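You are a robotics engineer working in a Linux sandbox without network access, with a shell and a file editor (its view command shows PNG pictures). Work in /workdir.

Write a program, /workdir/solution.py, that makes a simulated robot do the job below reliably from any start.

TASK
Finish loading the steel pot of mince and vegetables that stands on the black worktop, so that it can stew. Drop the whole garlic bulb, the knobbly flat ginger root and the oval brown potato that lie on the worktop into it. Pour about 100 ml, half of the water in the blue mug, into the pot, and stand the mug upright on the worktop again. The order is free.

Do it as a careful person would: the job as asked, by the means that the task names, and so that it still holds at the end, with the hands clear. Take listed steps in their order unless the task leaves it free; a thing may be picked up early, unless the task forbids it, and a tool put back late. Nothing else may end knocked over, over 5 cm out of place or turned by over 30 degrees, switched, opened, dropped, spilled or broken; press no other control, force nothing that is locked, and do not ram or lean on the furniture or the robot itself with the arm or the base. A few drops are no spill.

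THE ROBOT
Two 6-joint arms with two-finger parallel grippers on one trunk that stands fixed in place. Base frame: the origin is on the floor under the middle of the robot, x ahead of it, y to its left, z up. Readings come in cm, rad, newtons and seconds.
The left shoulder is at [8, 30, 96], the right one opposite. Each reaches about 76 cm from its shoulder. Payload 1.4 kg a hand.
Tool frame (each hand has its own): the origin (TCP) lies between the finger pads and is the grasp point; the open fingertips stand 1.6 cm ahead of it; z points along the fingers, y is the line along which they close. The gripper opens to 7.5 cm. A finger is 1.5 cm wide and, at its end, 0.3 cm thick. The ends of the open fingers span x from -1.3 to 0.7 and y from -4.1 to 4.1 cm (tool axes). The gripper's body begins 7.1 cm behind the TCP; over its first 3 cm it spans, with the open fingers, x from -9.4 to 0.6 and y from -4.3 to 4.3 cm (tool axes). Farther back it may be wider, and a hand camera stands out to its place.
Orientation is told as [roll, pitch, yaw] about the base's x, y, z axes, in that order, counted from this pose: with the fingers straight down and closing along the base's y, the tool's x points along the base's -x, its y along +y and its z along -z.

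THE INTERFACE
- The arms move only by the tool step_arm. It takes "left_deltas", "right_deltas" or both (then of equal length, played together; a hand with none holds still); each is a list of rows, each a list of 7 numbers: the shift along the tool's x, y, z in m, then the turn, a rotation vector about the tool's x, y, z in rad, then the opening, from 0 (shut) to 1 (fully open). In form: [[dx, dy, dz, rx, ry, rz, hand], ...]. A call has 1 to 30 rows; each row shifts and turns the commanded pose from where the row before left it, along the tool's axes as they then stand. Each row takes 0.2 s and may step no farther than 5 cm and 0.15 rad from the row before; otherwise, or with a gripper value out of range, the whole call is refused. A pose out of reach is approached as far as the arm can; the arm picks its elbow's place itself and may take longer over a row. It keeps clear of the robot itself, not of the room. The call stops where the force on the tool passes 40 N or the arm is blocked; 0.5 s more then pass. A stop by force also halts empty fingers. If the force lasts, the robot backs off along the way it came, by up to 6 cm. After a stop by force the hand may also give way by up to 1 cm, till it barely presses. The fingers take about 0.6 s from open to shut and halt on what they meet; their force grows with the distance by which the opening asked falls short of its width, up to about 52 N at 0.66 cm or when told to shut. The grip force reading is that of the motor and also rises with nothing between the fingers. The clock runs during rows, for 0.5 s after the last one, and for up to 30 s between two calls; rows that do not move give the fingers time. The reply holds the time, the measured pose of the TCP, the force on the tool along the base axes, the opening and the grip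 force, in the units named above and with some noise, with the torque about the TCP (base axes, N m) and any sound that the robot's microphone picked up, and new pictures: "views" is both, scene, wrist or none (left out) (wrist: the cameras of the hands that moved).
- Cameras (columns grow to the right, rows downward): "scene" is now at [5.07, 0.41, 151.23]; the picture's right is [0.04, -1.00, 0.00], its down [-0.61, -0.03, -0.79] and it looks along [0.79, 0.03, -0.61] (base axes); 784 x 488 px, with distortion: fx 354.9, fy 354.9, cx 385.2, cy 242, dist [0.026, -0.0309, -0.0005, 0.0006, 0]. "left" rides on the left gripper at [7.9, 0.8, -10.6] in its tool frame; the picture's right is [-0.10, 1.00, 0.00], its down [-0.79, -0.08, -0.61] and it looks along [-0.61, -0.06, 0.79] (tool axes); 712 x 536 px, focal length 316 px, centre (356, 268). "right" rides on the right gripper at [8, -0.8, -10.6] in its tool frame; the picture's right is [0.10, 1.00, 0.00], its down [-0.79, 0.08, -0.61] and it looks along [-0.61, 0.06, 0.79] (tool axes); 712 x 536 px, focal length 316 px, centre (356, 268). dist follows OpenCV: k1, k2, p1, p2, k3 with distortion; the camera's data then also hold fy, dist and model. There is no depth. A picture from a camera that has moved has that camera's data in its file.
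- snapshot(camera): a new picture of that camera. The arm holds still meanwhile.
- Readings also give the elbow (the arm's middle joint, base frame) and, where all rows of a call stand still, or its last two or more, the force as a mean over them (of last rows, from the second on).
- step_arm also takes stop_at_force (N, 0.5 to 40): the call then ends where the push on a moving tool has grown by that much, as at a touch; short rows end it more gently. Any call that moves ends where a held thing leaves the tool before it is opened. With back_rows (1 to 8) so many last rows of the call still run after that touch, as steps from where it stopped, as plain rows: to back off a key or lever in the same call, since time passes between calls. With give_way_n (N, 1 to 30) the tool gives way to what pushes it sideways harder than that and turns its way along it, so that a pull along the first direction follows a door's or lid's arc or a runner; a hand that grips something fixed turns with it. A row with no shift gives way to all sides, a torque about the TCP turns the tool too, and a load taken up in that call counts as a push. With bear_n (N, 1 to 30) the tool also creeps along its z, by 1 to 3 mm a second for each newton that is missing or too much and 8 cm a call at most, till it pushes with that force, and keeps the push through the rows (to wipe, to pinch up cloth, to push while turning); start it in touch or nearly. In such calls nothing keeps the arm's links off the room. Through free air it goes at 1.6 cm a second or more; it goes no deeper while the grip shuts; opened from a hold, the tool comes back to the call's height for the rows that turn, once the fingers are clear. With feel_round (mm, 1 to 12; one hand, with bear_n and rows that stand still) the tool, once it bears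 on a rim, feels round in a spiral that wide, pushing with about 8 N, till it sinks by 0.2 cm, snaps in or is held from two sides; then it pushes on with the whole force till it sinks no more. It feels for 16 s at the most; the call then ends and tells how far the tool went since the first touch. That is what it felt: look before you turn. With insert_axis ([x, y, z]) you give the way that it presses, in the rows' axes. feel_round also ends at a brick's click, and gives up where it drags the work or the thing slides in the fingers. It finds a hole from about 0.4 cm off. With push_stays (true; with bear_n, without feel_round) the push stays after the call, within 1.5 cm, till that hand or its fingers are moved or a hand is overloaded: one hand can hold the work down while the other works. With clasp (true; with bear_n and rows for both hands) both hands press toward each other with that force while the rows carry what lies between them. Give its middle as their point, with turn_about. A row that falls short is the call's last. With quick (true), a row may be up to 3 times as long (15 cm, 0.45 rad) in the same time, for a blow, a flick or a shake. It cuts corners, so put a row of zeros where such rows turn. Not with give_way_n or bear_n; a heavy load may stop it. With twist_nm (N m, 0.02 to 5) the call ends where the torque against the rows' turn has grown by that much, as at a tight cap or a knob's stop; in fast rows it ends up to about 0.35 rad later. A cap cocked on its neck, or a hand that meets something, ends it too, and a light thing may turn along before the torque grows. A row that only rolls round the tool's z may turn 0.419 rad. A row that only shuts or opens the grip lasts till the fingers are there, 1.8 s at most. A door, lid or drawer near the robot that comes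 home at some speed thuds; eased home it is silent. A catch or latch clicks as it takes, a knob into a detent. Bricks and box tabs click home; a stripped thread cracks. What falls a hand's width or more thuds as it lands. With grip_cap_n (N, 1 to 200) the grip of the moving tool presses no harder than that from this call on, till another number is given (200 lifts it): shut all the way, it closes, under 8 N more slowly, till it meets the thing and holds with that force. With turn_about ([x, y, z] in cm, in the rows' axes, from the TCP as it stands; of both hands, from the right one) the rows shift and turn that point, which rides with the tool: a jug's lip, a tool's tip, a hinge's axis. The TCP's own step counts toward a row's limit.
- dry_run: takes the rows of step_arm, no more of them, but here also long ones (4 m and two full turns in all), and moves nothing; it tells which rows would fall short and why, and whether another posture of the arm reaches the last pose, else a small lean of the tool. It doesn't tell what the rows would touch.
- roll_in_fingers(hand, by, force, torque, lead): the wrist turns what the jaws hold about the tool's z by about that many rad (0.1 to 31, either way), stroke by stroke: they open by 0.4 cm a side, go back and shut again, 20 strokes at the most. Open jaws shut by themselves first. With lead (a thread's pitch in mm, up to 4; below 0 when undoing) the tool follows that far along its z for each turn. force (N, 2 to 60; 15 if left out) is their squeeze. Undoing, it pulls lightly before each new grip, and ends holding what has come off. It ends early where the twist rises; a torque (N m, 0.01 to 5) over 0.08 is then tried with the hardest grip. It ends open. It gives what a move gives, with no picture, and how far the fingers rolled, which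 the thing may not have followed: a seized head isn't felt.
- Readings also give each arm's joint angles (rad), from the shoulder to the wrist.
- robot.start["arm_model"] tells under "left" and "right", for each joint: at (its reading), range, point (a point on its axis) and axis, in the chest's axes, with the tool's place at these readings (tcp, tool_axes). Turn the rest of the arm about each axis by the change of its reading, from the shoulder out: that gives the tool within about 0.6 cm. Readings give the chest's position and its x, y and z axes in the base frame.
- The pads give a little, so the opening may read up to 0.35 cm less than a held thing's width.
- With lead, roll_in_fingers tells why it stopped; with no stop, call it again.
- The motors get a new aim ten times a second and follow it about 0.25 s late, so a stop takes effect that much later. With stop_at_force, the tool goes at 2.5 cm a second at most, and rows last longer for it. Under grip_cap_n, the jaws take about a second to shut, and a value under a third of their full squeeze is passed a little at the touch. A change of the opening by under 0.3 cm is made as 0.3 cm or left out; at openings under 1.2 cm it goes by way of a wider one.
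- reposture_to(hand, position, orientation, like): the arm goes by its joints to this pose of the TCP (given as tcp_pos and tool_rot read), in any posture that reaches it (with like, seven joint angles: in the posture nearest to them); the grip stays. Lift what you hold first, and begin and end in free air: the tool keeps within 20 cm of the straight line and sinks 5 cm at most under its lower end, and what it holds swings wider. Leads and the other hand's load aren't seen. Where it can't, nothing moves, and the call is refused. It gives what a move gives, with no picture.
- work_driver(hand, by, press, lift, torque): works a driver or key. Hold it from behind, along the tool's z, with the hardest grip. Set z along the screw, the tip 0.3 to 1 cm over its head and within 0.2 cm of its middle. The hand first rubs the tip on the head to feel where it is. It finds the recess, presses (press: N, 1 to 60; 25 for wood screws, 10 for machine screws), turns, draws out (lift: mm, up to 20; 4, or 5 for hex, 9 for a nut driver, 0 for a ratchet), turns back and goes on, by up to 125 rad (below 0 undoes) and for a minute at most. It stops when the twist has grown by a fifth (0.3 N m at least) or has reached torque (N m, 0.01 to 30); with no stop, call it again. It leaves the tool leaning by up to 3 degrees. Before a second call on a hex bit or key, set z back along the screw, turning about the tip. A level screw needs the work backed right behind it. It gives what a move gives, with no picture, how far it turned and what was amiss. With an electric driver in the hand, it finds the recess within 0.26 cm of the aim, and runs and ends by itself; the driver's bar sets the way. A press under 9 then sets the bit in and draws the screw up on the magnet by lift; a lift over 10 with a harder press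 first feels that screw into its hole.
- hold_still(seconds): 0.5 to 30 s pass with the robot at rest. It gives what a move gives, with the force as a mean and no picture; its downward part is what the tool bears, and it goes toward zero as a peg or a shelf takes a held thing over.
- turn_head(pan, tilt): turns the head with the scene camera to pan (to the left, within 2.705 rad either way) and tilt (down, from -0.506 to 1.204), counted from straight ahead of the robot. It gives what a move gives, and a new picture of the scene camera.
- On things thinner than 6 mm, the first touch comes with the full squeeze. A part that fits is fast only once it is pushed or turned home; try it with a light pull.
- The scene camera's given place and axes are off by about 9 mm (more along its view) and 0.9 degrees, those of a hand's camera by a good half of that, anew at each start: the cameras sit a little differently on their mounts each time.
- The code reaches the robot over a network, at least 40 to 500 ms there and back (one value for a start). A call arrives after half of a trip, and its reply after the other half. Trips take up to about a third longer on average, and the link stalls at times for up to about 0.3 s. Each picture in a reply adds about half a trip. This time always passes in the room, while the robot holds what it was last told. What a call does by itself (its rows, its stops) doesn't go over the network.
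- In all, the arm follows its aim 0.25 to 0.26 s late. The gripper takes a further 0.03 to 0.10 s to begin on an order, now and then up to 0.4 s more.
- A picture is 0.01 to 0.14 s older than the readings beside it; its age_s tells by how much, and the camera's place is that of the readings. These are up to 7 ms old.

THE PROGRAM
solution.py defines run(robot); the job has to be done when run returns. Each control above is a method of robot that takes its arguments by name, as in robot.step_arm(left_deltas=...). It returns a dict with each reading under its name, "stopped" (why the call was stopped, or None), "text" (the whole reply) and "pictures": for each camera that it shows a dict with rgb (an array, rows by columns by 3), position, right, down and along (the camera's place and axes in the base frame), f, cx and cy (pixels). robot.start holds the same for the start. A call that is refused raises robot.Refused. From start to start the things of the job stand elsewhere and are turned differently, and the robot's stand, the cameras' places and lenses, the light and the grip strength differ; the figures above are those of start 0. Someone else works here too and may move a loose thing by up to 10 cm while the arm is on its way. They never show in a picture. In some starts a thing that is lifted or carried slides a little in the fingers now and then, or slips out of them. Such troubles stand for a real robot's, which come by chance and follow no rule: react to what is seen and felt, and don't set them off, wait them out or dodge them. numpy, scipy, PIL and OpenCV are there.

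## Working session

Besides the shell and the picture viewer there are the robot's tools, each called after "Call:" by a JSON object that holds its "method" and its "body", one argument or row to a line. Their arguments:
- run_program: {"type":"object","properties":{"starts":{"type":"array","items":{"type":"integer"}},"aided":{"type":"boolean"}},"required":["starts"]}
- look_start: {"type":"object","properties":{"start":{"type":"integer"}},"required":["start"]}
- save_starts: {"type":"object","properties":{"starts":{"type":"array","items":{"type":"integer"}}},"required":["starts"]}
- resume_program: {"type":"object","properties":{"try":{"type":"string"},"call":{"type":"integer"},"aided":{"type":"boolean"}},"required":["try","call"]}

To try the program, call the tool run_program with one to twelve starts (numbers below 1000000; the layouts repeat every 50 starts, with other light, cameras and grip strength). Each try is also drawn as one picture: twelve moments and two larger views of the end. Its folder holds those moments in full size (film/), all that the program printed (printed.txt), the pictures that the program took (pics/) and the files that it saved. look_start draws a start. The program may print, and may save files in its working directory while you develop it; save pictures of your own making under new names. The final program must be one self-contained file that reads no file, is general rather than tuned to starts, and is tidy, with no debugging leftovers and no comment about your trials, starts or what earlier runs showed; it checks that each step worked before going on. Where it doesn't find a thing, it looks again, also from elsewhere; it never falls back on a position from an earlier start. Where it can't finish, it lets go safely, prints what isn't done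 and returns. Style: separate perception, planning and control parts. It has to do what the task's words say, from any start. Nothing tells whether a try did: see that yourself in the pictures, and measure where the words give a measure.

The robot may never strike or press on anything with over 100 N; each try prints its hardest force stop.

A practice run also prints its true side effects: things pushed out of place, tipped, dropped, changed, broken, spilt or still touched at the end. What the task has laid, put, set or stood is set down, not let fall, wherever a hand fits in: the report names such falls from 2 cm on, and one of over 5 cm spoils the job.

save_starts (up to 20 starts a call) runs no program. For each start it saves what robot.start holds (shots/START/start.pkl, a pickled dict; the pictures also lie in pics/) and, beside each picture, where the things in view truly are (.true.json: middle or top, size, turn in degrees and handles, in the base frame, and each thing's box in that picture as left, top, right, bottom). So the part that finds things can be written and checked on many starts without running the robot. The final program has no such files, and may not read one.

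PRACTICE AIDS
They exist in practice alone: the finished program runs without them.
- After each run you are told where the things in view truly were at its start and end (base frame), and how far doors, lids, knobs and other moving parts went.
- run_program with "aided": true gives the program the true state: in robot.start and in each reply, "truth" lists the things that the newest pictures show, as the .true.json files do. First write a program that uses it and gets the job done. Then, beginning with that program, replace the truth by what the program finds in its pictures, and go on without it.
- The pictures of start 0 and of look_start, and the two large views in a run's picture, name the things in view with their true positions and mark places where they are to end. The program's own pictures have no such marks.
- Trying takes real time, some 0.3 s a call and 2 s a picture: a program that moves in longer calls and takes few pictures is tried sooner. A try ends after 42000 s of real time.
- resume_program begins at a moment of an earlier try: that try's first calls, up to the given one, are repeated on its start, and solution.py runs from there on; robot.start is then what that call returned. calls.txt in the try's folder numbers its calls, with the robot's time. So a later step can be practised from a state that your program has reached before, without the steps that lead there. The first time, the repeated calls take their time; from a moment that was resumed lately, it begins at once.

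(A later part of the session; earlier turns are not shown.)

```bash
cd /workdir; cat src/50_planning.py
```

```text
# ======================================================================================
# Planning
# ======================================================================================

ROUTE_GAP = 3.0
TIP_CLEARANCE = 0.1
PINCH_RADIUS = 3.35
PINCH_WIDTH = 0.7
PINCH_OPENING = 3.6
TILT_RESERVE = math.radians(7)
SWING_RESERVE = math.radians(4)
INFEASIBLE = 100.0
RANDOM = np.random.default_rng(0)


def beyond(sideways, upward):
    """Signed distance to a box's corner, from the signed distances to its side and to its top."""
    return np.hypot(np.maximum(sideways, 0), np.maximum(upward, 0)) + np.minimum(np.maximum(sideways, upward), 0)


def distance_to(thing, points):
    """Distance from each point to a standing thing; only a lower bound for points that are far off."""
    shape = thing.shape
    offsets = points - thing.position
    radial, height = np.hypot(offsets[..., 0], offsets[..., 1]), offsets[..., 2]
    distance = np.full(radial.shape, 100.0)
    if shape.radius:
        wall = beyond(np.abs(radial - shape.radius + shape.wall / 2) - shape.wall / 2, height - shape.height)
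        distance = np.minimum(wall, beyond(radial - shape.radius, height - shape.filled_to))
    if len(shape.balls):
        extent = (length(shape.balls[:, :2]) + shape.balls[:, 3]).max()
        near = (radial < extent + 7) & (height < shape.height + 7)
        to_balls = (length(points[near][:, None] - thing.balls[:, :3]) - thing.balls[:, 3]).min(-1)
        distance[near] = np.minimum(distance[near], to_balls)
    return distance


def clearance(linkage, joints, riders, things, worktop=True):
    """The least gap between the arm, with what rides on its tool, and the things and the worktop."""
    centres, radii = linkage.body(joints, riders)
    gaps = [distance_to(thing, centres) for thing in things]
    gaps.append(centres[..., 2] - WORKTOP_Z if worktop else np.full(centres.shape[:-1], 100.0))
    return (np.min(gaps, 0) - radii).min(-1)


def riders_with(opening, held=None):
    """Balls for the hand and for what it holds (a thing in the tool frame)."""
    if held is None:
        return hand_balls(opening)
    balls = carried_balls(held)
    return np.vstack([hand_balls(opening), np.c_[held.pose.carry(balls[:, :3]), balls[:, 3]]])


def with_pot_filled(things, height):
    return [Thing(replace(POT, filled_to=height), thing.pose) if thing.shape is POT else thing for thing in things]


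def shortfall(values, wanted):
    return np.maximum(wanted - values, 0)


def minimise(cost, ranges):
    """Random search that narrows round its best finds. cost takes one array for each range."""
    low, high = np.array(ranges, float).T
    samples = RANDOM.uniform(low, high, (8000, len(low)))
    for spread in (0.12, 0.08, 0.05, 0.03, 0.015, 0.0):
        costs = cost(*samples.T)
        order = np.argsort(costs)[:16]
        best = samples[order]
        near = best[RANDOM.integers(0, 16, 500)] + spread * (high - low) * RANDOM.normal(size=(500, len(low)))
        samples = np.vstack([best, np.clip(near, low, high)])
    return best[0], costs[order[0]]


def strain_cost(linkage, joints, load):
    """The cost of holding a load in these postures: for a stretched elbow and for joints that lag."""
    spare = linkage.most_lag - linkage.lag(joints, load)
    return (INFEASIBLE * (spare < 0) + 3 * (shortfall(spare, 0.04) / 0.04) ** 2
            + 16 * shortfall(joints[..., 2], 0.95) ** 2)


def posture_cost(linkage, joints, riders, things, least_gap, wanted_gap):
    """The cost of series of postures: INFEASIBLE or more where one is out of reach or has too little room."""
    margins = linkage.margin(joints).min(-1)
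    gaps = np.zeros(len(joints))
    reached = margins > 0.02
    gaps[reached] = clearance(linkage, joints[reached], riders, things).min(-1)
    return (INFEASIBLE * ((gaps < least_gap) + 2 * ~reached + 20 * shortfall(margins, 0.02))
            + 8 * shortfall(margins, 0.15) + 2 * (shortfall(gaps, wanted_gap) / (wanted_gap - least_gap)) ** 2)


def straight_path(linkage, start, goal, count=16):
    """Postures along the straight way between two tool poses."""
    steps = np.linspace(0, 1, count)[:, None]
    turn = rotation_vector(goal.axes @ start.axes.T)
    return linkage.joints(Pose(start.position + steps * (goal.position - start.position),
                               rotation(steps * turn) @ start.axes))


def arches(linkage, start, goal):
    """Bends of a path (see plan_route) that lift it off its ends, more or less steeply; the first is none."""
    ends = np.array([start, goal])
    lifted = linkage.pose(ends).shifted(np.arange(4.0, 30.0, 4.0)[:, None, None] * UP)
    lifts = linkage.clipped(linkage.joints(lifted, within_reach=True)) - ends
    upright = (ends - ends[::-1]) / 3
    return np.concatenate([np.zeros((1, 2, 6)), lifts, lifts + upright / 2, lifts + upright])


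def plan_route(linkage, start, goal, riders, things, penalty=None):
    """A smooth path between two postures that keeps clear of the things; None if there is none.

    penalty(tool poses) tells how far each pose breaks a further rule; above 1 it is forbidden.
    """
    def curves(bends, count):
        t = np.linspace(0, 1, count)[:, None]
        return (start + t * (goal - start) + 3 * t * (1 - t) ** 2 * bends[..., :1, :]
                + 3 * t ** 2 * (1 - t) * bends[..., 1:, :])

    def faults(paths):
        poses = linkage.pose(paths)
        extra = np.zeros(paths.shape[:-1]) if penalty is None else penalty(poses)
        return clearance(linkage, paths, riders, things), linkage.margin(paths), extra, poses

    end_gap, end_margin = (values.min() for values in faults(np.array([start, goal]))[:2])
    least_gap, least_margin = min(0.6, end_gap - 0.3), min(0.0, end_margin)
    bends, spread = arches(linkage, start, goal), np.array([0.25, 0.3, 0.35, 0.35, 0.15, 0.15])
    for attempt in range(24):
        gaps, margins, extra, poses = faults(curves(bends, 26 if attempt < 8 else 60))
        costs = (3 * shortfall(gaps, ROUTE_GAP) ** 2 + 60 * (1 + attempt) * shortfall(gaps, least_gap + 0.3)
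                 + 15 * shortfall(margins, 0.1) + 2000 * shortfall(margins, least_margin) + 40 * extra).mean(-1)
        costs += 0.08 * length(np.diff(poses.position, axis=1)).sum(-1) + (bends ** 2).sum((1, 2))
        best = bends[np.argmin(costs)]
        path = curves(best, 60)
        gaps, margins, extra, _ = faults(path)
        safe = gaps.min() > least_gap and margins.min() > least_margin - 0.02 and extra.max() < 1
        if safe and (attempt >= 6 or (gaps.min() > ROUTE_GAP and extra.max() == 0)):
            return path
        bends = best + spread * RANDOM.normal(size=(48, 2, 6)) * RANDOM.uniform(0.05, 1.0, (48, 1, 1))
        bends[0] = best
    return None


@dataclass(frozen=True, eq=False)
class Grip:
    """A way to take a thing: the tool's pose, the direction in which it backs off, and the width pinched."""
    pose: Pose
    retreat: np.ndarray
    width: float
    cost: float

    @property
    def opening(self):
        return opening_for(self.width)

    def backed_off(self, distance):
        return self.pose.shifted(distance * self.retreat)


def opening_for(width):
    return float(np.clip(width + 2.4, PINCH_OPENING, FULL_OPENING))


def usable_grips(linkage, thing, others, poses, retreats, width, costs, backs):
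    """Those of the given grips that can be reached and approached, with what that costs added."""
    stops = [poses.shifted(back * retreats) for back in backs] + [poses.shifted(1.2 * UP)]
    joints = np.stack([linkage.joints(stop) for stop in stops], 1)
    margins = linkage.margin(joints).min(-1)
    kept = np.flatnonzero(margins > 0.02)
    hand = hand_balls(opening_for(width))
    gaps = clearance(linkage, joints[kept], hand, others, worktop=False).min(-1)
    own_gaps = clearance(linkage, joints[kept, :-1], hand, [thing], worktop=False).min(-1)
    floor_gaps = clearance(linkage, joints[kept, 0], hand[hand[:, 2] < -3], [])
    costs = (costs[kept] + 1.5 * shortfall(gaps, 1.6) ** 2 + 1.5 * shortfall(np.minimum(own_gaps, floor_gaps), 1.0) ** 2
             + 6 * shortfall(margins[kept], 0.2) + 0.1 * joints[kept, 0, 5] ** 2 + 0.2 * joints[kept, 0, 4] ** 2)
    return [Grip(poses[index], retreats[index], width, cost)
            for index, cost, gap in zip(kept, costs, np.min([gaps, own_gaps, floor_gaps], 0)) if gap > 0.05]


def nearest_grip(grips, pose):
    """A good one of the grips that differs little from the pose, or None."""
    changes = [length(rotation_vector(grip.pose.axes @ pose.axes.T)) + length(grip.pose.position - pose.position) / 8
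               for grip in grips]
    near = [(grip.cost + 15 * change, grip) for grip, change in zip(grips, changes) if change < 0.7]
    return min(near, key=lambda choice: choice[0])[1] if near else None


def food_grips(linkage, food, hold, others):
    """Grips at one of a food's holds, as deep between the fingers as the worktop allows."""
    along = azimuth(food.pose.axes[:, 0]) + hold.along
    headings = round_angles(36) if food.shape.is_round else along + np.array([0, math.pi])
    heading, pitch, lean = combinations(headings, np.radians(np.arange(-25, 61, 5)), np.radians(np.arange(-25, 26, 5)))
    axes = about(UP, heading) @ about(FORWARD, lean) @ tool_axes(0.0, pitch)
    target = food.pose.carry(np.array([hold.point]))[0]
    corners = np.array([(x, side * (opening_for(hold.width) / 2 + 0.3), 0) for x in (-1, 1) for side in (-1, 1)])
    inward = np.array([-0.3, 0, -1.0])
    to_low_corner = -np.clip(axes[:, 2, :1], -0.4, 0.4) * FORWARD
    lowest = (axes[:, 2] @ corners.T).min(-1) - dot(axes[:, 2], to_low_corner)
    room, rise = target[2] + lowest - WORKTOP_Z - TIP_CLEARANCE, axes[:, 2] @ inward
    depth = np.minimum(room / rise, 1.6)
    bite = depth - hold.spread / 2 * np.abs(np.sin(lean)) / rise
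    poses = Pose(target - turned(axes, FINGERTIP + to_low_corner + depth[:, None] * inward), axes)[bite > 0.2]
    costs = hold.cost + 6 * lean ** 2 + 1.5 * (pitch - 0.3) ** 2 + 0.5 * shortfall(bite, 1.5) + 2 * shortfall(bite, 1.0)
    return usable_grips(linkage, food, others, poses, -poses.z, hold.width, costs[bite > 0.2], (0, 2, 4.5, 7))


def mug_grips(linkage, mug, others):
    """Pinches of the mug's wall from above, one finger inside and one outside.

    The fingers are wedges, so the part of them below the rim is centred on the place that is pinched.
    """
    where, sense, pitch, depth = combinations(round_angles(48), [-1, 1], np.radians(np.arange(10, 61, 5)), [3.0, 2.4])
    heading = where + sense * math.pi / 2
    axes = tool_axes(heading, pitch)
    ahead = 0.25 + depth / 2 * (np.tan(pitch) - np.tan(FINGER_WEDGE - pitch))
    tips = mug.top + PINCH_RADIUS * bearing(where) + ahead[:, None] * bearing(heading) - depth[:, None] * UP
    retreats = UP - np.tan(shortfall(0.2, pitch))[:, None] * bearing(heading)
    costs = 2 * (pitch - FINGER_WEDGE / 2) ** 2 + 10 * shortfall(0.7, pitch) + (3.0 - depth)
    poses = Pose(tips - axes @ FINGERTIP, axes)
    return usable_grips(linkage, mug, others, poses, retreats, PINCH_WIDTH, costs, (0, 1.5, 3.7, 6.0))


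def plan_grips(linkage, thing, others):
    """The ways to take a thing, the best first."""
    if thing.shape is MUG:
        grips = mug_grips(linkage, thing, others)
    else:
        grips = [grip for hold in thing.shape.holds for grip in food_grips(linkage, thing, hold, others)]
    return sorted(grips, key=lambda grip: grip.cost)


def plan_release(linkage, held, opening, pot, things):
    """The posture that lets a held food go as low in the pot as the hand fits (or None), and its cost."""
    shape, riders = held.shape, riders_with(opening, held)
    middle = held.pose.carry(shape.height / 2 * UP[None])[0]
    extent = (length(shape.balls[:, :2]) + shape.balls[:, 3]).max()
    lowest = POT.filled_to + shape.height / 2 + 0.5
    things = with_pot_filled(things, POT.filled_to - 1.5)

    def tool(radial, where, height, heading, pitch, roll):
        spots = pot.position + radial[..., None] * bearing(where) + height[..., None] * UP
        axes = tool_axes(azimuth(spots - linkage.base) + heading, pitch, roll)
        return Pose(spots - axes @ middle, axes)

    def cost(radial, where, height, *angles):
        tools = tool(radial, where, height, *angles)
        jaw_slope = np.abs(tools.axes[:, 2, 1])
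        return (height - lowest + 0.1 * radial + 2 * jaw_slope + 40 * shortfall(0.3, jaw_slope)
                + posture_cost(linkage, linkage.joints(tools)[:, None], riders, things, 0.9, 2.0))

    best, least = minimise(cost, [(0, POT.radius - POT.wall - extent - 1.0), (-4, 4), (lowest, lowest + 10),
                                  (-0.6, 0.6), (0, 1.5), (-0.8, 0.8)])
    return (linkage.joints(tool(*best)) if least < INFEASIBLE else None), least


def plan_view(linkage, mount, target, things, misfit):
    """A posture with the target in the hand camera's view, or None; misfit rates the eye's offset from it."""
    def eyes_and_joints(heading, pitch, roll, across, down, distance):
        axes = tool_axes(azimuth(target - linkage.base) + heading, pitch, roll)
        sight = unit(np.stack([across, down, np.ones_like(down)], -1))
        eyes = -distance[..., None] * turned(axes @ mount.axes, sight)
        return eyes, linkage.joints(Pose(target + eyes - axes @ mount.position, axes))

    def cost(*values):
        eyes, joints = eyes_and_joints(*values)
        return (misfit(eyes) + 0.15 * length(eyes) + 0.8 * np.abs(joints[:, 4:]).sum(-1)
                + posture_cost(linkage, joints[:, None], hand_balls(FULL_OPENING), things, 2.5, 4.0))

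    best, least = minimise(cost, [(-0.8, 0.8), (0, 1.4), (-2, 2), (-0.4, 0.4), (-0.5, -0.25), (15, 26)])
    return eyes_and_joints(*best)[1] if least < INFEASIBLE else None


def plan_water_view(linkage, mount, mug, things, depth_seen):
    """A view about this far down the mug's inner wall, with the handle to one side."""
    def misfit(eyes):
        seen = 2 * MUG_INNER_RADIUS * eyes[:, 2] / np.maximum(length(level_part(eyes)) - MUG_INNER_RADIUS, 1)
        return np.abs(seen - depth_seen) + 5 * shortfall(0.5, np.abs(unit(level_part(eyes)) @ mug.pose.axes[:, 0]))

    return plan_view(linkage, mount, mug.top, things, misfit)


def plan_pot_view(linkage, mount, pot, things):
    """A view of the part of the pot's filling that its near wall hides from the head."""
    inward = unit(level_part(pot.position))
    target = pot.position - (POT.radius - 4.0) * inward + POT.filled_to * UP
    return plan_view(linkage, mount, target, things, lambda eyes: 15 * shortfall(unit(eyes) @ inward, -0.15))


@dataclass(frozen=True, eq=False)
class Pour:
    """Where the lip stays, the direction in which the mug tips, and the lip's angle from the handle."""
    lip: np.ndarray
    direction: float
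    lip_angle: float

    def mug_pose(self, tilt):
        axes = about(bearing(self.direction + math.pi / 2), tilt) @ about(UP, self.direction - self.lip_angle)
        return Pose(self.lip - turned(axes, MUG_WHITE_RADIUS * bearing(self.lip_angle) + MUG.height * UP), axes)

    def tool(self, held, tilt):
        return self.mug_pose(tilt) @ held.pose.inverse()


def pour_cost(linkage, pour, held, waters, things):
    """What it takes of the arm to tip the mug, which keeps the first of two amounts, down to the second."""
    first_tilt, last_tilt = tilt_keeping(waters[0]) - TILT_RESERVE, tilt_keeping(waters[1]) + SWING_RESERVE
    joints = np.stack([linkage.joints(pour.tool(held, np.full(len(pour.lip), tilt)))
                       for tilt in np.linspace(first_tilt, last_tilt, 3)], 1)
    strains = [strain_cost(linkage, joints[:, k], mug_load(held, water))
               for k, water in enumerate(np.linspace(*waters, 3))]
    return (np.max(strains, 0) + 0.3 * (joints[:, 1, 4:] ** 2).sum(-1)
            + posture_cost(linkage, joints, riders_with(1.0, held), things, 1.2, 3.0))


def plan_pour(linkage, held, waters, pot, things):
    """A way to tip the held mug over the pot (or None), and its cost."""
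    pinch, things = azimuth(held.pose.inverse().position), with_pot_filled(things, POT.filled_to + 3.0)

    def pours(radial, where, height, direction, from_pinch):
        lips = pot.top + radial[..., None] * bearing(where) + height[..., None] * UP
        return Pour(lips, direction, pinch + from_pinch)

    def cost(radial, where, height, direction, from_pinch):
        pour = pours(radial, where, height, direction, from_pinch)
        landing = length(level_part(pour.lip + 2.0 * bearing(direction) - pot.position))
        heel = length(level_part(pour.lip - 8.0 * bearing(direction) - pot.position))
        return (0.25 * height + (landing / 6) ** 2 + 20 * shortfall(8.5, landing) + 0.2 * shortfall(10.0, heel)
                + 0.7 * (1 + np.cos(from_pinch)) + 3 * shortfall(0.2, np.cos(pour.lip_angle))
                + pour_cost(linkage, pour, held, waters, things))

    best, least = minimise(cost, [(0, 9), (-4, 4), (3, 14), (0, TURN), (1.2, TURN - 1.2)])
    return (pours(*best) if least < INFEASIBLE else None), least


def spill_penalty(mug, pot, most_tilt):
    """Keeps the held mug from tilting more than most_tilt, and less till it is over the pot."""
    def penalty(tools):
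        poses = tools @ mug.pose
        tilts = angle_between(poses.z, UP)
        outside = ramp(length(level_part(poses.position + MUG.height * poses.z - pot.position)), 7.0, 12.0)
        return shortfall(most_tilt, tilts) / 0.03 + 0.3 * outside * ramp(tilts, most_tilt - 0.35, most_tilt)

    return penalty


def swing_penalty(food, pot):
    """Keeps a held food, which may come to hang from the pinch, high enough over the pot's rim."""
    hanging = (length(food.balls[:, :3]) + food.balls[:, 3]).max()

    def penalty(tools):
        offsets = tools.position - pot.top
        to_rim = np.hypot(length(level_part(offsets)) - POT.radius, offsets[..., 2])
        return 0.3 * ramp(offsets[..., 2], -2.0, 0.0) * ramp(to_rim, hanging + 2.0, hanging - 1.0)

    return penalty


def plan_carry(linkage, start, goal, riders, held, things, penalty):
    """A route for a held thing that also keeps it back from the worktop's edge."""
    foremost = (linkage.pose(np.array([start, goal])) @ held.pose).position[:, 0].min() - 0.5

    def with_edge(tools):
        return penalty(tools) + 0.1 * ramp((tools @ held.pose).position[..., 0], foremost, foremost - 4.0)

    return plan_route(linkage, start, goal, riders, things, with_edge)


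def plan_stand(linkage, held, load, home, front, things):
    """The tool's pose that stands a held thing at its home or, if need be, close by, and its cost.

    The worktop is known to reach as far forward as front.
    """
    def tools(x, y, turn):
        shifts = x[..., None] * FORWARD + y[..., None] * LEFT
        return Pose(home.position + shifts, about(UP, turn) @ home.pose.axes) @ held.pose.inverse()

    def cost(x, y, turn):
        joints = np.stack([linkage.joints(tools(x, y, turn).shifted(z * UP)) for z in (0.0, 2.0)], 1)
        gaps = clearance(linkage, joints[:, 0], riders_with(PINCH_OPENING, held), things, worktop=False)
        return (0.5 * np.hypot(x, y) + turn ** 2 + 4 * shortfall(gaps, 2.0)
                + 0.5 * strain_cost(linkage, joints[:, 1], load) + 30 * shortfall(linkage.margin(joints).min(-1), 0.08))

    room = max(home.position[0] - front - MUG.radius, 0.0)
    best, least = minimise(cost, [(-min(room, 6.0), 0.5), (-6.0, 6.0), (-0.8, 0.8)])
    return tools(*best), least


def handover_place(linkage, mug, pot, front):
    """The mug as it would stand beside the pot near the worktop's edge, where both hands reach it."""
    ahead = front + MUG.radius - pot.position[0]
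    beside = math.sqrt(max((POT.radius + MUG.radius + 3.0) ** 2 - ahead ** 2, 0.0))
    place = pot.position + ahead * FORWARD + math.copysign(beside, mug.position[1] - pot.position[1]) * LEFT
    turn = azimuth(place - linkage.base) - azimuth(mug.position - linkage.base)
    return standing(MUG, place, azimuth(mug.pose.axes[:, 0]) + turn)
```

```bash
cd /workdir; cat src/60_control.py
```

```text
# ======================================================================================
# Control
# ======================================================================================

ROW_SECONDS = 0.2
LANDMARK_TOLERANCE = 1.7


class Mishap(Exception):
    """A step did not work out as it should have."""


def required(value, problem):
    if value is None:
        raise Mishap(problem)
    return value


class Arm:
    """Moves one arm along planned postures, and learns from its camera where the hand truly is.

    The true joint angles differ from those read by offsets, and the scene as the head saw it is shifted
    against the arm; a Kalman filter tracks both. The soft joints are commanded ahead of the aim by what
    the load, the friction and the last error call for.
    """
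    FRICTION = np.radians([0.22, 0.42, 0.35, 0.3, 0.18, 0.22])

    def __init__(self, robot, side):
        self.robot, self.side = robot, side
        self.motors, self.linkage = Linkage(side), Linkage(side)
        self.reply = robot.start
        self.command = self.read_pose
        self.opening = FULL_OPENING
        self.mount = self.read_pose.inverse() @ View(robot.start["pictures"][side]).camera
        self.lead, self.way = np.zeros((2, 6))
        self.doubt = np.diag(np.r_[np.radians([1.5, 1.0, 1.0, 3.0, 3.0, 3.5]), 1.0, 1.0, 0.5] ** 2)
        self.load = NO_LOAD
        self.tolerance = LANDMARK_TOLERANCE

    def reading(self, name):
        return self.reply[f"{self.side}_{name}"]

    @property
    def read_pose(self):
        axes = Rotation.from_euler("xyz", self.reading("tool_rot")).as_matrix() @ FINGERS_DOWN
        return Pose(np.array(self.reading("tcp_pos"), float), axes)

    @property
    def joints(self):
        return self.motors.joints(self.read_pose) + self.linkage.offsets

    @property
    def tool(self):
        return self.linkage.pose(self.joints)

    @property
    def width(self):
        return self.reading("width")

    def command_for(self, joints, sag):
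        """The pose to command so that the joints come to rest in this posture."""
        return self.motors.pose(joints - self.linkage.offsets - sag + self.lead + self.FRICTION * self.way)

    def play(self, poses, **options):
        """Send the tool through these commanded poses, one row for each."""
        rows, grip = [], np.clip(self.opening / FULL_OPENING, 0, 1)
        for pose in poses:
            step = self.command.inverse() @ pose
            turn = rotation_vector(step.axes)
            count = max(1, math.ceil(length(step.position) / 4.5), math.ceil(length(turn) / 0.14))
            for k in range(count):
                shift = rotation(-turn * k / count) @ step.position / count / 100
                rows.append([float(value) for value in (*shift, *(turn / count), grip)])
            self.command = pose
        for first in range(0, len(rows), 30):
            try:
                self.reply = self.robot.step_arm(**{f"{self.side}_deltas": rows[first:first + 30]}, **options)
                notes = [str(note) for name, note in self.reply.items() if "out of reach" in name]
                reason = self.reply["stopped"] or "; ".join(notes)
            except self.robot.Refused as refusal:
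                reason = str(refusal)
            if reason:
                self.take_up_after_stop(reason)
                raise Mishap(f"the {self.side} arm was stopped ({reason})")

    def take_up_after_stop(self, reason):
        """A stop drops the command to where the tool was, and a load that is left bends the joints anew."""
        if "left the tool" in reason:
            self.load = NO_LOAD
        if self.load[3] and "blocked" in reason:
            lag = self.linkage.lag(self.joints, self.load)
            self.linkage.most_lag = np.clip(lag + 0.01, 0.09, self.linkage.most_lag)
        self.way = np.sign(self.linkage.sag(self.joints, self.load))
        self.infer_command()

    def infer_command(self):
        """Take the command to be what holds the arm, free in the air, where it is."""
        self.lead = np.zeros(6)
        self.command = self.command_for(self.joints, self.linkage.sag(self.joints, self.load))

    def follow(self, path, speed=18.0, turn_speed=0.5, load=None, rest=0):
        """Go along a path of postures, easing in and out; the load changes to the given one on the way."""
        poses = self.linkage.pose(path)
        turns = length(rotation_vector(poses.axes[1:] @ np.swapaxes(poses.axes[:-1], 1, 2)))
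        steps = np.maximum(length(np.diff(poses.position, axis=0)) / speed, turns / turn_speed)
        times = np.cumsum(np.r_[0, steps + 1e-6])
        load = self.load if load is None else load
        count = max(math.ceil(1.4 * times[-1] / ROW_SECONDS) + 1, 2 if load is self.load else 6)
        lead, previous, commands = self.lead, path[0], []
        for part in np.arange(1, count + 1) / count:
            eased = part - 0.7 * math.sin(TURN * part) / TURN
            joints = np.array([np.interp(eased * times[-1], times, column) for column in path.T])
            self.way = np.clip(self.way + (joints - previous) / 0.002, -1, 1)
            self.lead = lead * (0.4 + 0.6 * math.exp(-length(joints - path[0]) / 0.4))
            sag = (1 - eased) * self.linkage.sag(joints, self.load) + eased * self.linkage.sag(joints, load)
            commands.append(self.command_for(joints, sag))
            previous = joints
        self.load = load
        self.play(commands + commands[-1:] * rest)

    def settle(self, goal, tolerance=0.2, tries=4):
        """Work off what is left of the error at a posture. Returns the remaining distance of the TCP."""
        aim = self.linkage.pose(goal)
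        for attempt in range(tries + 1):
            miss = length(self.tool.position - aim.position)
            twist = length(rotation_vector(self.tool.axes @ aim.axes.T))
            if (miss < tolerance and twist < 0.06 * tolerance) or attempt == tries:
                return miss
            self.lead = np.clip(self.lead + 0.7 * (goal - self.joints), -0.06, 0.06)
            self.follow(np.array([goal, goal]))

    def move_straight(self, goal, speed=6.0, **options):
        path = straight_path(self.linkage, self.tool, goal)
        if self.linkage.margin(path[-1]) < -0.15:
            raise Mishap(f"the {self.side} arm cannot reach that far")
        self.follow(path, speed, **options)
        return path[-1]

    def shut(self, squeeze):
        self.opening = 0.0
        self.play([self.command] * 5, grip_cap_n=squeeze)

    def open(self, opening, rows=1):
        """Open the fingers, evenly over this many rows."""
        for self.opening in np.linspace(self.width, opening, rows + 1)[1:]:
            self.play([self.command] * (1 + 2 // rows))

    def wait(self, seconds):
        self.play([self.command] * max(1, round(seconds / ROW_SECONDS)))

    def picture(self):
        self.play([self.command], views="wrist")
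        return View(self.reply["pictures"][self.side])

    def calibrate_camera(self):
        """With the open hand before the tiled wall: find the camera's mount and the hand's true bearing."""
        view = self.picture()
        mount = camera_mount(view, self.read_pose)
        if mount is not None:
            self.mount = mount
        self.level(view)
        return mount is not None

    def look(self):
        return self.level(self.picture())

    def level(self, view):
        """Correct the hand's orientation by the room's straight edges in its view, and place the view."""
        view.camera = self.tool @ self.mount
        hide_hand(view, self.tool, self.width)
        slopes = np.c_[self.linkage.jacobian(self.joints, self.tool.position)[3:], np.zeros((3, 3))]
        self.doubt[:6, :6] += np.eye(6) * 0.005 ** 2
        doubt = math.sqrt(np.trace(slopes @ self.doubt @ slopes.T) / 3)
        correction, noise = room_correction(view, doubt)
        self.learn(slopes, correction, noise + np.eye(3) * 0.004 ** 2)
        view.camera = self.tool @ self.mount
        return view

    def locate(self, view, thing):
        """Find a standing thing in this arm's view and use it as a landmark. Returns it as seen.

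        A thing that is well off its place may have been moved. Only if it is still off after the head
        has looked again is the error taken to be the arm's.
        """
        slopes = np.c_[self.linkage.jacobian(self.joints, thing.position)[:3], np.eye(3)]
        self.doubt[6:, 6:] += np.eye(3) * 0.25 ** 2
        seen = required(find_again(view, thing, 3.2), f"the {thing.shape.name} is not where it was")
        error, noise = thing.position - seen.position, np.diag([0.45, 0.45, 0.05]) ** 2
        if length(error) > self.tolerance:
            self.tolerance += LANDMARK_TOLERANCE
            self.doubt[6:, 6:] += np.eye(3) * 0.7 ** 2
            raise Mishap(f"the {thing.shape.name} is {length(error):.1f} cm from where it was")
        self.tolerance = LANDMARK_TOLERANCE
        in_view = view.camera.inverse() @ seen.pose
        self.learn(slopes, error, noise)
        view.camera = self.tool @ self.mount
        pose = view.camera @ in_view
        return standing(thing.shape, pose.position, azimuth(pose.axes[:, 0]))

    def learn(self, slopes, error, noise):
        gain = self.doubt @ slopes.T @ np.linalg.inv(slopes @ self.doubt @ slopes.T + noise)
        change = gain @ error
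        self.linkage.offsets = self.linkage.offsets + change[:6]
        self.linkage.base = self.linkage.base + change[6:]
        self.doubt = self.doubt - gain @ slopes @ self.doubt


def head_view(robot, pan, tilt):
    """A levelled picture of the scene camera."""
    view = View(robot.turn_head(pan=pan, tilt=tilt)["pictures"]["scene"])
    view.camera = Pose(view.eye, rotation(room_correction(view, 0.018)[0]) @ view.camera.axes)
    return view
```

```bash
cd /workdir; cat src/70_job.py
```

```text
# ======================================================================================
# Skills: keeping track of the scene, and handling things in it
# ======================================================================================

HEAD_VIEWS = [(-0.05, 0.85), (-0.45, 0.8), (0.35, 0.8), (-0.1, 0.65), (-0.1, 1.05)]
LEAST_PINCH_DEPTH = 1.3
HOVER = 2.3


class Scene:
    """The things on the worktop and the foods in the pot, as last seen."""

    def __init__(self, robot):
        self.robot = robot
        self.things, self.in_pot = {}, {}
        self.pot_view = self.pot_aim = None
        self.front = math.inf       # the worktop reaches at least this far toward the robot

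    @property
    def pot(self):
        return self.things[POT.name]

    def obstacles(self, without=None):
        return [thing for name, thing in {**self.things, **self.in_pot}.items() if name != without]

    def note(self, thing):
        if thing is not None:
            self.things[thing.shape.name] = thing
            if isinstance(thing.shape, Food):
                self.front = min(self.front, thing.position[0])

    def survey(self, enough):
        """Find everything anew with the head, from further angles till enough() holds. Returns whether it does."""
        last_pot, self.things = self.things.get(POT.name), {}
        for aim in HEAD_VIEWS:
            view = head_view(self.robot, *aim)
            if POT.name not in self.things:
                self.note(find_pot(view, last_pot))
                self.pot_view, self.pot_aim = view, aim
            for shape, find in ((MUG, find_mug), (BOTTLE, find_bottle)):
                self.note(self.things.get(shape.name) or find(view))
            if POT.name in self.things:
                for food in FOODS:
                    if food.name not in {**self.things, **self.in_pot}:
                        self.note(find_food(view, food, self.pot, list(self.things.values())))
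                if enough():
                    return True
        if POT.name not in self.things:
            raise Mishap("the pot is not to be seen")
        return False

    def check_pot(self):
        moved = find_moved_pot(head_view(self.robot, *self.pot_aim), self.pot)
        if moved is not None:
            self.note(moved)
            raise Mishap("the pot has been moved")


class Hand:
    """What one arm can do among the things of the scene."""

    def __init__(self, arm, scene):
        self.arm, self.linkage, self.scene = arm, arm.linkage, scene
        self.held = None        # the thing in the fingers, in the tool frame
        self.home = None        # that thing as it stood
        self.grip = None
        self.way_out = None     # the postures through which it has been lifted and carried
        self.water = 0.0
        sign = self.linkage.sign
        self.rest = self.linkage.joints(Pose(np.array([27.0, 42.0 * sign, 111.0]), tool_axes(0.5 * sign, 0.6)))

    # ---- the empty hand ----

    def wake(self):
        """Raise the hand from where it starts, calibrate its camera against the tiles and rest it."""
        arm = self.arm
        x, y, z = arm.tool.position
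        raised = Pose(np.array([x - 3.0, y, max(z, 101.0)]), tool_axes(0.0, 0.2))
        arm.follow(straight_path(self.linkage, arm.tool, raised))
        arm.follow(chain(arm.joints, self.rest, 12))
        for heading, pitch in ((0.0, 1.3), (0.25, 1.15), (-0.25, 1.15)):
            facing_wall = Pose(np.array([36.0, 33.0 * self.linkage.sign, 119.0]), tool_axes(heading, pitch))
            arm.follow(chain(arm.joints, self.linkage.joints(facing_wall), 12), rest=1)
            if arm.calibrate_camera():
                break
        arm.follow(chain(arm.joints, self.rest, 12))

    def route(self, goal):
        arm, things = self.arm, self.scene.obstacles()
        riders = riders_with(max(arm.opening, arm.width), self.held)
        if self.held is None:
            return plan_route(self.linkage, arm.joints, goal, riders, things)
        if self.held.shape is MUG:
            most_tilt = max(tilt_keeping(self.water) - TILT_RESERVE, self.tilt) + 0.01
            penalty = spill_penalty(self.held, self.scene.pot, most_tilt)
        else:
            penalty = swing_penalty(self.held, self.scene.pot)
        return plan_carry(self.linkage, arm.joints, goal, riders, self.held, things, penalty)

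    def travel(self, goal):
        self.arm.follow(required(self.route(goal), f"there is no free way for the {self.arm.side} arm"), rest=1)

    def withdraw(self):
        """Bring the hand to its rest; where it is hemmed in, first back along its fingers and up."""
        arm = self.arm
        for _ in range(5):
            off_rest = np.abs(arm.joints - self.rest).max()
            if off_rest < 0.2:
                if off_rest > 0.035:
                    arm.infer_command()
                return
            route = self.route(self.rest)
            if route is None:
                back = self.linkage.joints(arm.tool.shifted(2.0 * UP - 3.0 * arm.tool.z))
                route = chain(arm.joints, self.linkage.clipped(back), 6)
            arm.follow(route, rest=1)
        raise Mishap(f"the {arm.side} arm cannot get back to its rest")

    def grips(self, thing):
        return plan_grips(self.linkage, thing, self.scene.obstacles(thing.shape.name))

    def reach_for(self, thing, grip, stops):
        """Bring the open fingers round a thing, looking and correcting at each stop on the way in."""
        arm = self.arm
        arm.opening = grip.opening
        posture = self.linkage.joints(grip.backed_off(stops[0]))
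        self.travel(posture)
        for back in (*stops[1:], 0.0):
            arm.settle(posture, 0.8, 2)
            seen = arm.locate(arm.look(), thing)
            self.scene.note(seen)
            grip = nearest_grip(self.grips(seen), grip.pose.shifted(seen.position - thing.position))
            thing, grip = seen, required(grip, f"the {thing.shape.name} cannot be taken as planned")
            arm.opening = grip.opening
            posture = arm.move_straight(grip.backed_off(back))
            if arm.settle(posture, 0.2 if back == 0 else 0.3) > 0.8:
                arm.move_straight(grip.backed_off(stops[0]))
                raise Mishap(f"the fingers did not get round the {thing.shape.name}")
        return thing, grip

    # ---- holding things ----

    def take(self, thing, grip, stops):
        self.home, self.grip = self.reach_for(thing, grip, stops)
        self.held, self.way_out = Thing(thing.shape, self.arm.tool.inverse() @ self.home.pose), None
        del self.scene.things[thing.shape.name]
        self.arm.shut(thing.shape.squeeze)
        if not 0.55 * self.grip.width < self.arm.width < self.grip.width + 1.2:
            raise Mishap(f"the fingers have not shut on the {thing.shape.name} as they should")

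    @property
    def tilt(self):
        return angle_between((self.arm.tool @ self.held.pose).z, UP)

    def is_holding(self):
        return self.arm.width > 0.2

    def check_hold(self):
        if not self.is_holding():
            raise Mishap(f"the {self.held.shape.name} is not in the fingers")

    def lift(self, speed, load=None):
        self.way_out = self.arm.joints[None]
        lifted = (self.home.pose @ self.held.pose.inverse()).shifted(1.4 * UP + 0.9 * self.grip.retreat)
        posture = self.arm.move_straight(lifted, speed, load=load, rest=2)
        self.way_out = posture[None]
        self.check_hold()
        return posture

    def as_standing(self):
        """The held thing as it would stand on the worktop under the hand, and how far over that it is."""
        pose = self.arm.tool @ self.held.pose
        place = level_part(pose.position) + WORKTOP_Z * UP
        return standing(self.held.shape, place, azimuth(pose.axes[:, 0])), pose.position[2] - WORKTOP_Z

    def bring_home(self):
        """Carry what is held to just over its former place."""
        arm, scene = self.arm, self.scene
        tool, _ = plan_stand(self.linkage, self.held, arm.load, self.home, scene.front, scene.obstacles())
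        route = self.route(self.linkage.joints(tool.shifted(HOVER * UP)))
        if route is None:
            reached = np.argmin(length(self.way_out - arm.joints))
            route = np.vstack([arm.joints, self.way_out[reached::-1]])
        arm.follow(route, 9.0, 0.25, rest=2)

    def set_down(self):
        """Stand what is held on the worktop, and hand its weight over."""
        arm = self.arm
        below, height = self.as_standing()
        if height > HOVER + 2.0 or length(below.position - self.home.position) > 3.0:
            self.bring_home()
        if self.held.shape is MUG:
            self.held = self.see_mug() or self.held
        self.home, height = self.as_standing()
        goal, down = self.home.pose @ self.held.pose.inverse(), arm.joints
        if height > 1.0:
            arm.settle(arm.move_straight(goal.shifted(1.0 * UP), 3.0), 0.3, 3)
        if height > 0.4:
            down = arm.move_straight(goal, 1.5)
        arm.follow(chain(down, down, 2), load=NO_LOAD, rest=2)
        self.home, _ = self.as_standing()

    def clear(self):
        """Set down whatever is still held, draw the fingers off it, and bring the hand to its rest."""
        arm = self.arm
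        if self.held is not None:
            if self.way_out is not None and self.is_holding():
                self.set_down()
            self.scene.note(self.home)
            self.held = None
            arm.open(self.grip.opening, 4)
            back = 5.0 if length(arm.tool.position - self.home.top) < 7.0 else 0.0
            arm.move_straight(arm.tool.shifted(back * self.grip.retreat), 4.0, load=NO_LOAD)
        self.withdraw()

    # ---- the foods ----

    def rate_food_grip(self, food):
        """The best grip on a food, and its cost together with that of the way into the pot."""
        for grip in self.grips(food):
            held = Thing(food.shape, grip.pose.inverse() @ food.pose)
            others = self.scene.obstacles(food.shape.name)
            return grip, grip.cost + 0.3 * plan_release(self.linkage, held, grip.opening, self.scene.pot, others)[1]
        return None, math.inf

    def put_in_pot(self, food, grip):
        arm, scene, name = self.arm, self.scene, food.shape.name
        self.take(food, grip, (7.0, 3.5))
        release, _ = plan_release(self.linkage, self.held, self.grip.opening, scene.pot, scene.obstacles())
        required(release, f"the {name} cannot be brought into the pot")
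        self.lift(6.0)
        self.way_out = route = required(self.route(release), f"there is no free way for the {name}")
        highest = np.clip(np.argmax(self.linkage.pose(route).position[:, 2]), 1, len(route) - 2)
        arm.follow(route[:highest + 1])
        self.check_hold()
        scene.check_pot()
        arm.follow(route[highest:], 12.0, rest=1)
        arm.settle(release, 0.5, 2)
        self.check_hold()
        self.held = None
        arm.open(self.grip.opening)

    def look_into_pot(self):
        posture = plan_pot_view(self.linkage, self.arm.mount, self.scene.pot, self.scene.obstacles())
        self.arm.opening = FULL_OPENING
        self.travel(required(posture, "no hand can look into the pot"))
        return self.arm.look()

    # ---- the mug ----

    def measure_water(self, least, most):
        """Look into the standing mug; this also shows where its handle is."""
        arm, scene = self.arm, self.scene
        arm.opening = FULL_OPENING
        for depth_seen in (9.5, 12.0, 8.0):
            mug = scene.things[MUG.name]
            posture = plan_water_view(self.linkage, arm.mount, mug, scene.obstacles(), depth_seen)
            if posture is not None:
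                self.travel(posture)
                arm.settle(posture, 0.6, 1)
                view = arm.look()
                mug = with_mug_handle(view, arm.locate(view, mug))
                scene.note(mug)
                water = find_water(view, mug, least, most)
                if water is not None:
                    return water
        raise Mishap("the water in the mug is not to be seen")

    def rate_mug_grip(self, mug, water, use_cost):
        """Of the best pinch at each pitch and on each side of the mug, the best for a use, and its cost."""
        kinds = {}
        for grip in self.grips(mug):
            side = dot(grip.pose.position - mug.position, grip.pose.axes[:, 1]) > 0
            kinds.setdefault((side, round(float(angle_between(grip.pose.z, -UP)) / 0.1)), grip)
        choices = [(None, math.inf)]
        for grip in list(kinds.values())[:12]:
            held = Thing(MUG, grip.pose.inverse() @ mug.pose)
            lifting = strain_cost(self.linkage, self.linkage.joints(grip.backed_off(HOVER)), mug_load(held, water))
            choices.append((grip, grip.cost + 0.5 * lifting + use_cost(held)))
        return min(choices, key=lambda choice: choice[1])

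    def plan_pour(self, held, waters):
        return plan_pour(self.linkage, held, waters, self.scene.pot, self.scene.obstacles(MUG.name))

    def rate_pour(self, mug, waters):
        return self.rate_mug_grip(mug, waters[0], lambda held: self.plan_pour(held, waters)[1])

    def see_mug(self, just_taken=False):
        """The mug's pose in the hand as the hand's camera shows it now, or None."""
        view = self.arm.look()
        view.camera = self.arm.mount
        return find_held_mug(view, self.held, just_taken)

    def check_mug(self, just_taken=False):
        self.check_hold()
        self.held = required(self.see_mug(just_taken), "the mug does not show in the fingers as it should")
        if dot(self.held.top - FINGERTIP, self.held.pose.z) < LEAST_PINCH_DEPTH:
            raise Mishap("the mug has slid too far down the fingers")

    def carry_mug(self, tool):
        route = required(self.route(self.linkage.joints(tool)), "there is no free way for the mug")
        self.way_out = np.vstack([self.way_out, route])
        self.arm.follow(route, 9.0, 0.2, rest=2)

    def pick_up_mug(self, mug, grip, water):
        self.water = water
        self.take(mug, grip, (6.0, 3.7))
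        self.check_mug(just_taken=True)
        self.scene.check_pot()
        self.arm.settle(self.lift(2.0, mug_load(self.held, water)), 0.4, 3)
        self.check_mug()

    def bring_mug_nearer(self, mug, water):
        """Move the mug to where the other hand can take it, too."""
        scene = self.scene
        place = handover_place(self.linkage, mug, scene.pot, scene.front)

        def stand(held):
            return plan_stand(self.linkage, held, mug_load(held, water), place, scene.front, scene.obstacles(MUG.name))

        grip, _ = self.rate_mug_grip(mug, water, lambda held: stand(held)[1])
        self.pick_up_mug(mug, required(grip, "the mug cannot be taken"), water)
        tool, _ = stand(self.held)
        self.carry_mug(tool.shifted(HOVER * UP))
        self.home, self.way_out = Thing(MUG, tool @ self.held.pose), self.way_out[-1:]

    def tip(self, pour, tilt, turn_speed):
        """Turn the mug about its lip to this tilt."""
        path = self.linkage.joints(pour.tool(self.held, np.linspace(self.tilt, tilt, 12)), within_reach=True)
        path += np.linspace(1, 0, 12)[:, None] * (self.arm.joints - path[0])
        self.water = min(self.water, water_kept(tilt))
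        self.arm.follow(path, 4.0, turn_speed, mug_load(self.held, self.water), rest=2)
        return path[-1]

    def pour(self, mug, grip, waters):
        """Take the mug, which holds the first of two amounts, and tip it over the pot till it keeps the second."""
        arm, scene = self.arm, self.scene
        ready, last = tilt_keeping(waters[0]) - TILT_RESERVE, tilt_keeping(waters[1])
        self.pick_up_mug(mug, grip, waters[0])
        pour = required(self.plan_pour(self.held, waters)[0], "the mug cannot be tipped over the pot")
        self.carry_mug(pour.tool(self.held, ready))
        scene.check_pot()
        self.check_mug()
        if arm.settle(self.tip(pour, ready, 0.1), 0.5, 2) > 2.0:
            raise Mishap("the mug has not come to its place over the pot")
        try:
            self.tip(pour, last - 0.07, 0.09)
            self.check_mug()
            arm.settle(self.tip(pour, last, 0.05), 0.25, 2)
            arm.wait(3.0)
        finally:
            self.tip(pour, ready, 0.2)
            arm.wait(1.0)


# ======================================================================================
# The job
# ======================================================================================

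PORTION = 100.0
PORTION_TOLERANCE = 14.0
CLINGING_WATER = 6.0        # stands above the lip without running off
LIKELY_FILL = (140.0, 280.0)
AWKWARD_POUR = 7.5
ROUNDS = 6


class Job:
    """Each step works in rounds: it looks, returns True if its part is done, and else acts."""

    def __init__(self, robot):
        self.scene = Scene(robot)
        self.hands = [Hand(Arm(robot, side), self.scene) for side in ("right", "left")]
        self.patches_before = {}
        self.first_water = None
        self.poured = 0.0
        self.extra = CLINGING_WATER
        self.has_tipped = self.has_moved_mug = False

    def persist(self, step):
        """Run a step, with the hands cleared before each round, till it is done. Returns whether it is."""
        for _ in range(ROUNDS):
            try:
                for hand in self.hands:
                    hand.clear()
                if step():
                    return True
            except (Mishap, ValueError) as mishap:
                print(f"Looking again: {mishap}.")
        return False

    def nearest_hand(self, thing):
        return min(self.hands, key=lambda hand: length(thing.position - hand.linkage.base))

    def best_hand(self, rate):
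        """The hand for which rate gives the cheapest grip, with that grip and its cost."""
        return min(((hand, *rate(hand)) for hand in self.hands), key=lambda choice: choice[2])

    def load_food(self, food):
        scene = self.scene

        def is_found(view):
            if food.name in self.patches_before:
                patches = patches_in_pot(view, scene.pot, food.colour)
                seen = find_new_in_pot(self.patches_before[food.name], patches, food, scene.pot)
                if seen is not None:
                    scene.in_pot[food.name] = seen
                    scene.things.pop(food.name, None)
            return food.name in {**scene.things, **scene.in_pot}

        if not scene.survey(lambda: is_found(scene.pot_view)) and food.name in self.patches_before:
            is_found(self.nearest_hand(scene.pot).look_into_pot())
        if food.name in scene.in_pot:
            return True
        thing = required(scene.things.get(food.name), f"the {food.name} is not to be seen")
        self.patches_before[food.name] = patches_in_pot(scene.pot_view, scene.pot, food.colour)
        hand, grip, _ = self.best_hand(lambda hand: hand.rate_food_grip(thing))
        hand.put_in_pot(thing, required(grip, f"neither hand can take the {food.name}"))
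        return False

    def pour_water(self):
        scene = self.scene
        scene.survey(lambda: MUG.name in scene.things)
        nearest = self.nearest_hand(required(scene.things.get(MUG.name), "the mug is not to be seen standing"))
        water = nearest.measure_water(*(LIKELY_FILL if self.first_water is None else (20.0, self.first_water + 20.0)))
        self.first_water = self.first_water or water
        self.poured = self.first_water - water
        if self.poured > PORTION - PORTION_TOLERANCE:
            return True
        if self.has_tipped:
            self.extra += 0.5 * min(PORTION - self.poured, 40.0)
        self.has_tipped = False
        mug, waters = scene.things[MUG.name], (water, self.first_water - PORTION - self.extra)
        hand, grip, cost = self.best_hand(lambda hand: hand.rate_pour(mug, waters))
        if cost > AWKWARD_POUR and not self.has_moved_mug:
            nearest.bring_mug_nearer(mug, water)
            self.has_moved_mug = True
        elif cost < INFEASIBLE:
            if hand is not nearest:
                nearest.withdraw()
            hand.pour(mug, grip, waters)
            self.has_tipped = True
        else:
            self.has_moved_mug = False
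            raise Mishap("the mug cannot be taken so that it pours into the pot")
        return False

    def do(self):
        """Returns what is not done. A part that fails gets a second turn, as the others may have made room."""
        for hand in self.hands:
            hand.wake()
        parts = {f"the {food.name} is not seen in the pot": partial(self.load_food, food) for food in FOODS}
        parts["the water is not poured, or the mug not stood up again"] = self.pour_water
        for _ in range(2):
            parts = {fault: step for fault, step in parts.items() if not self.persist(step)}
        undone = list(parts)
        if self.poured > PORTION + 2 * PORTION_TOLERANCE:
            undone.append(f"too much water has left the mug (about {self.poured:.0f} ml)")
        if not self.persist(lambda: True):
            undone.append("the hands are not clear")
        return undone


def run(robot):
    job = Job(robot)
    try:
        undone = job.do()
    except Mishap as mishap:
        undone = [f"nothing is loaded, as {mishap}"]
    if undone:
        print("Not done: " + "; ".join(undone) + ".")
    else:
        print(f"Done: the three foods are in the pot, and about {job.poured:.0f} ml of water.")
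```

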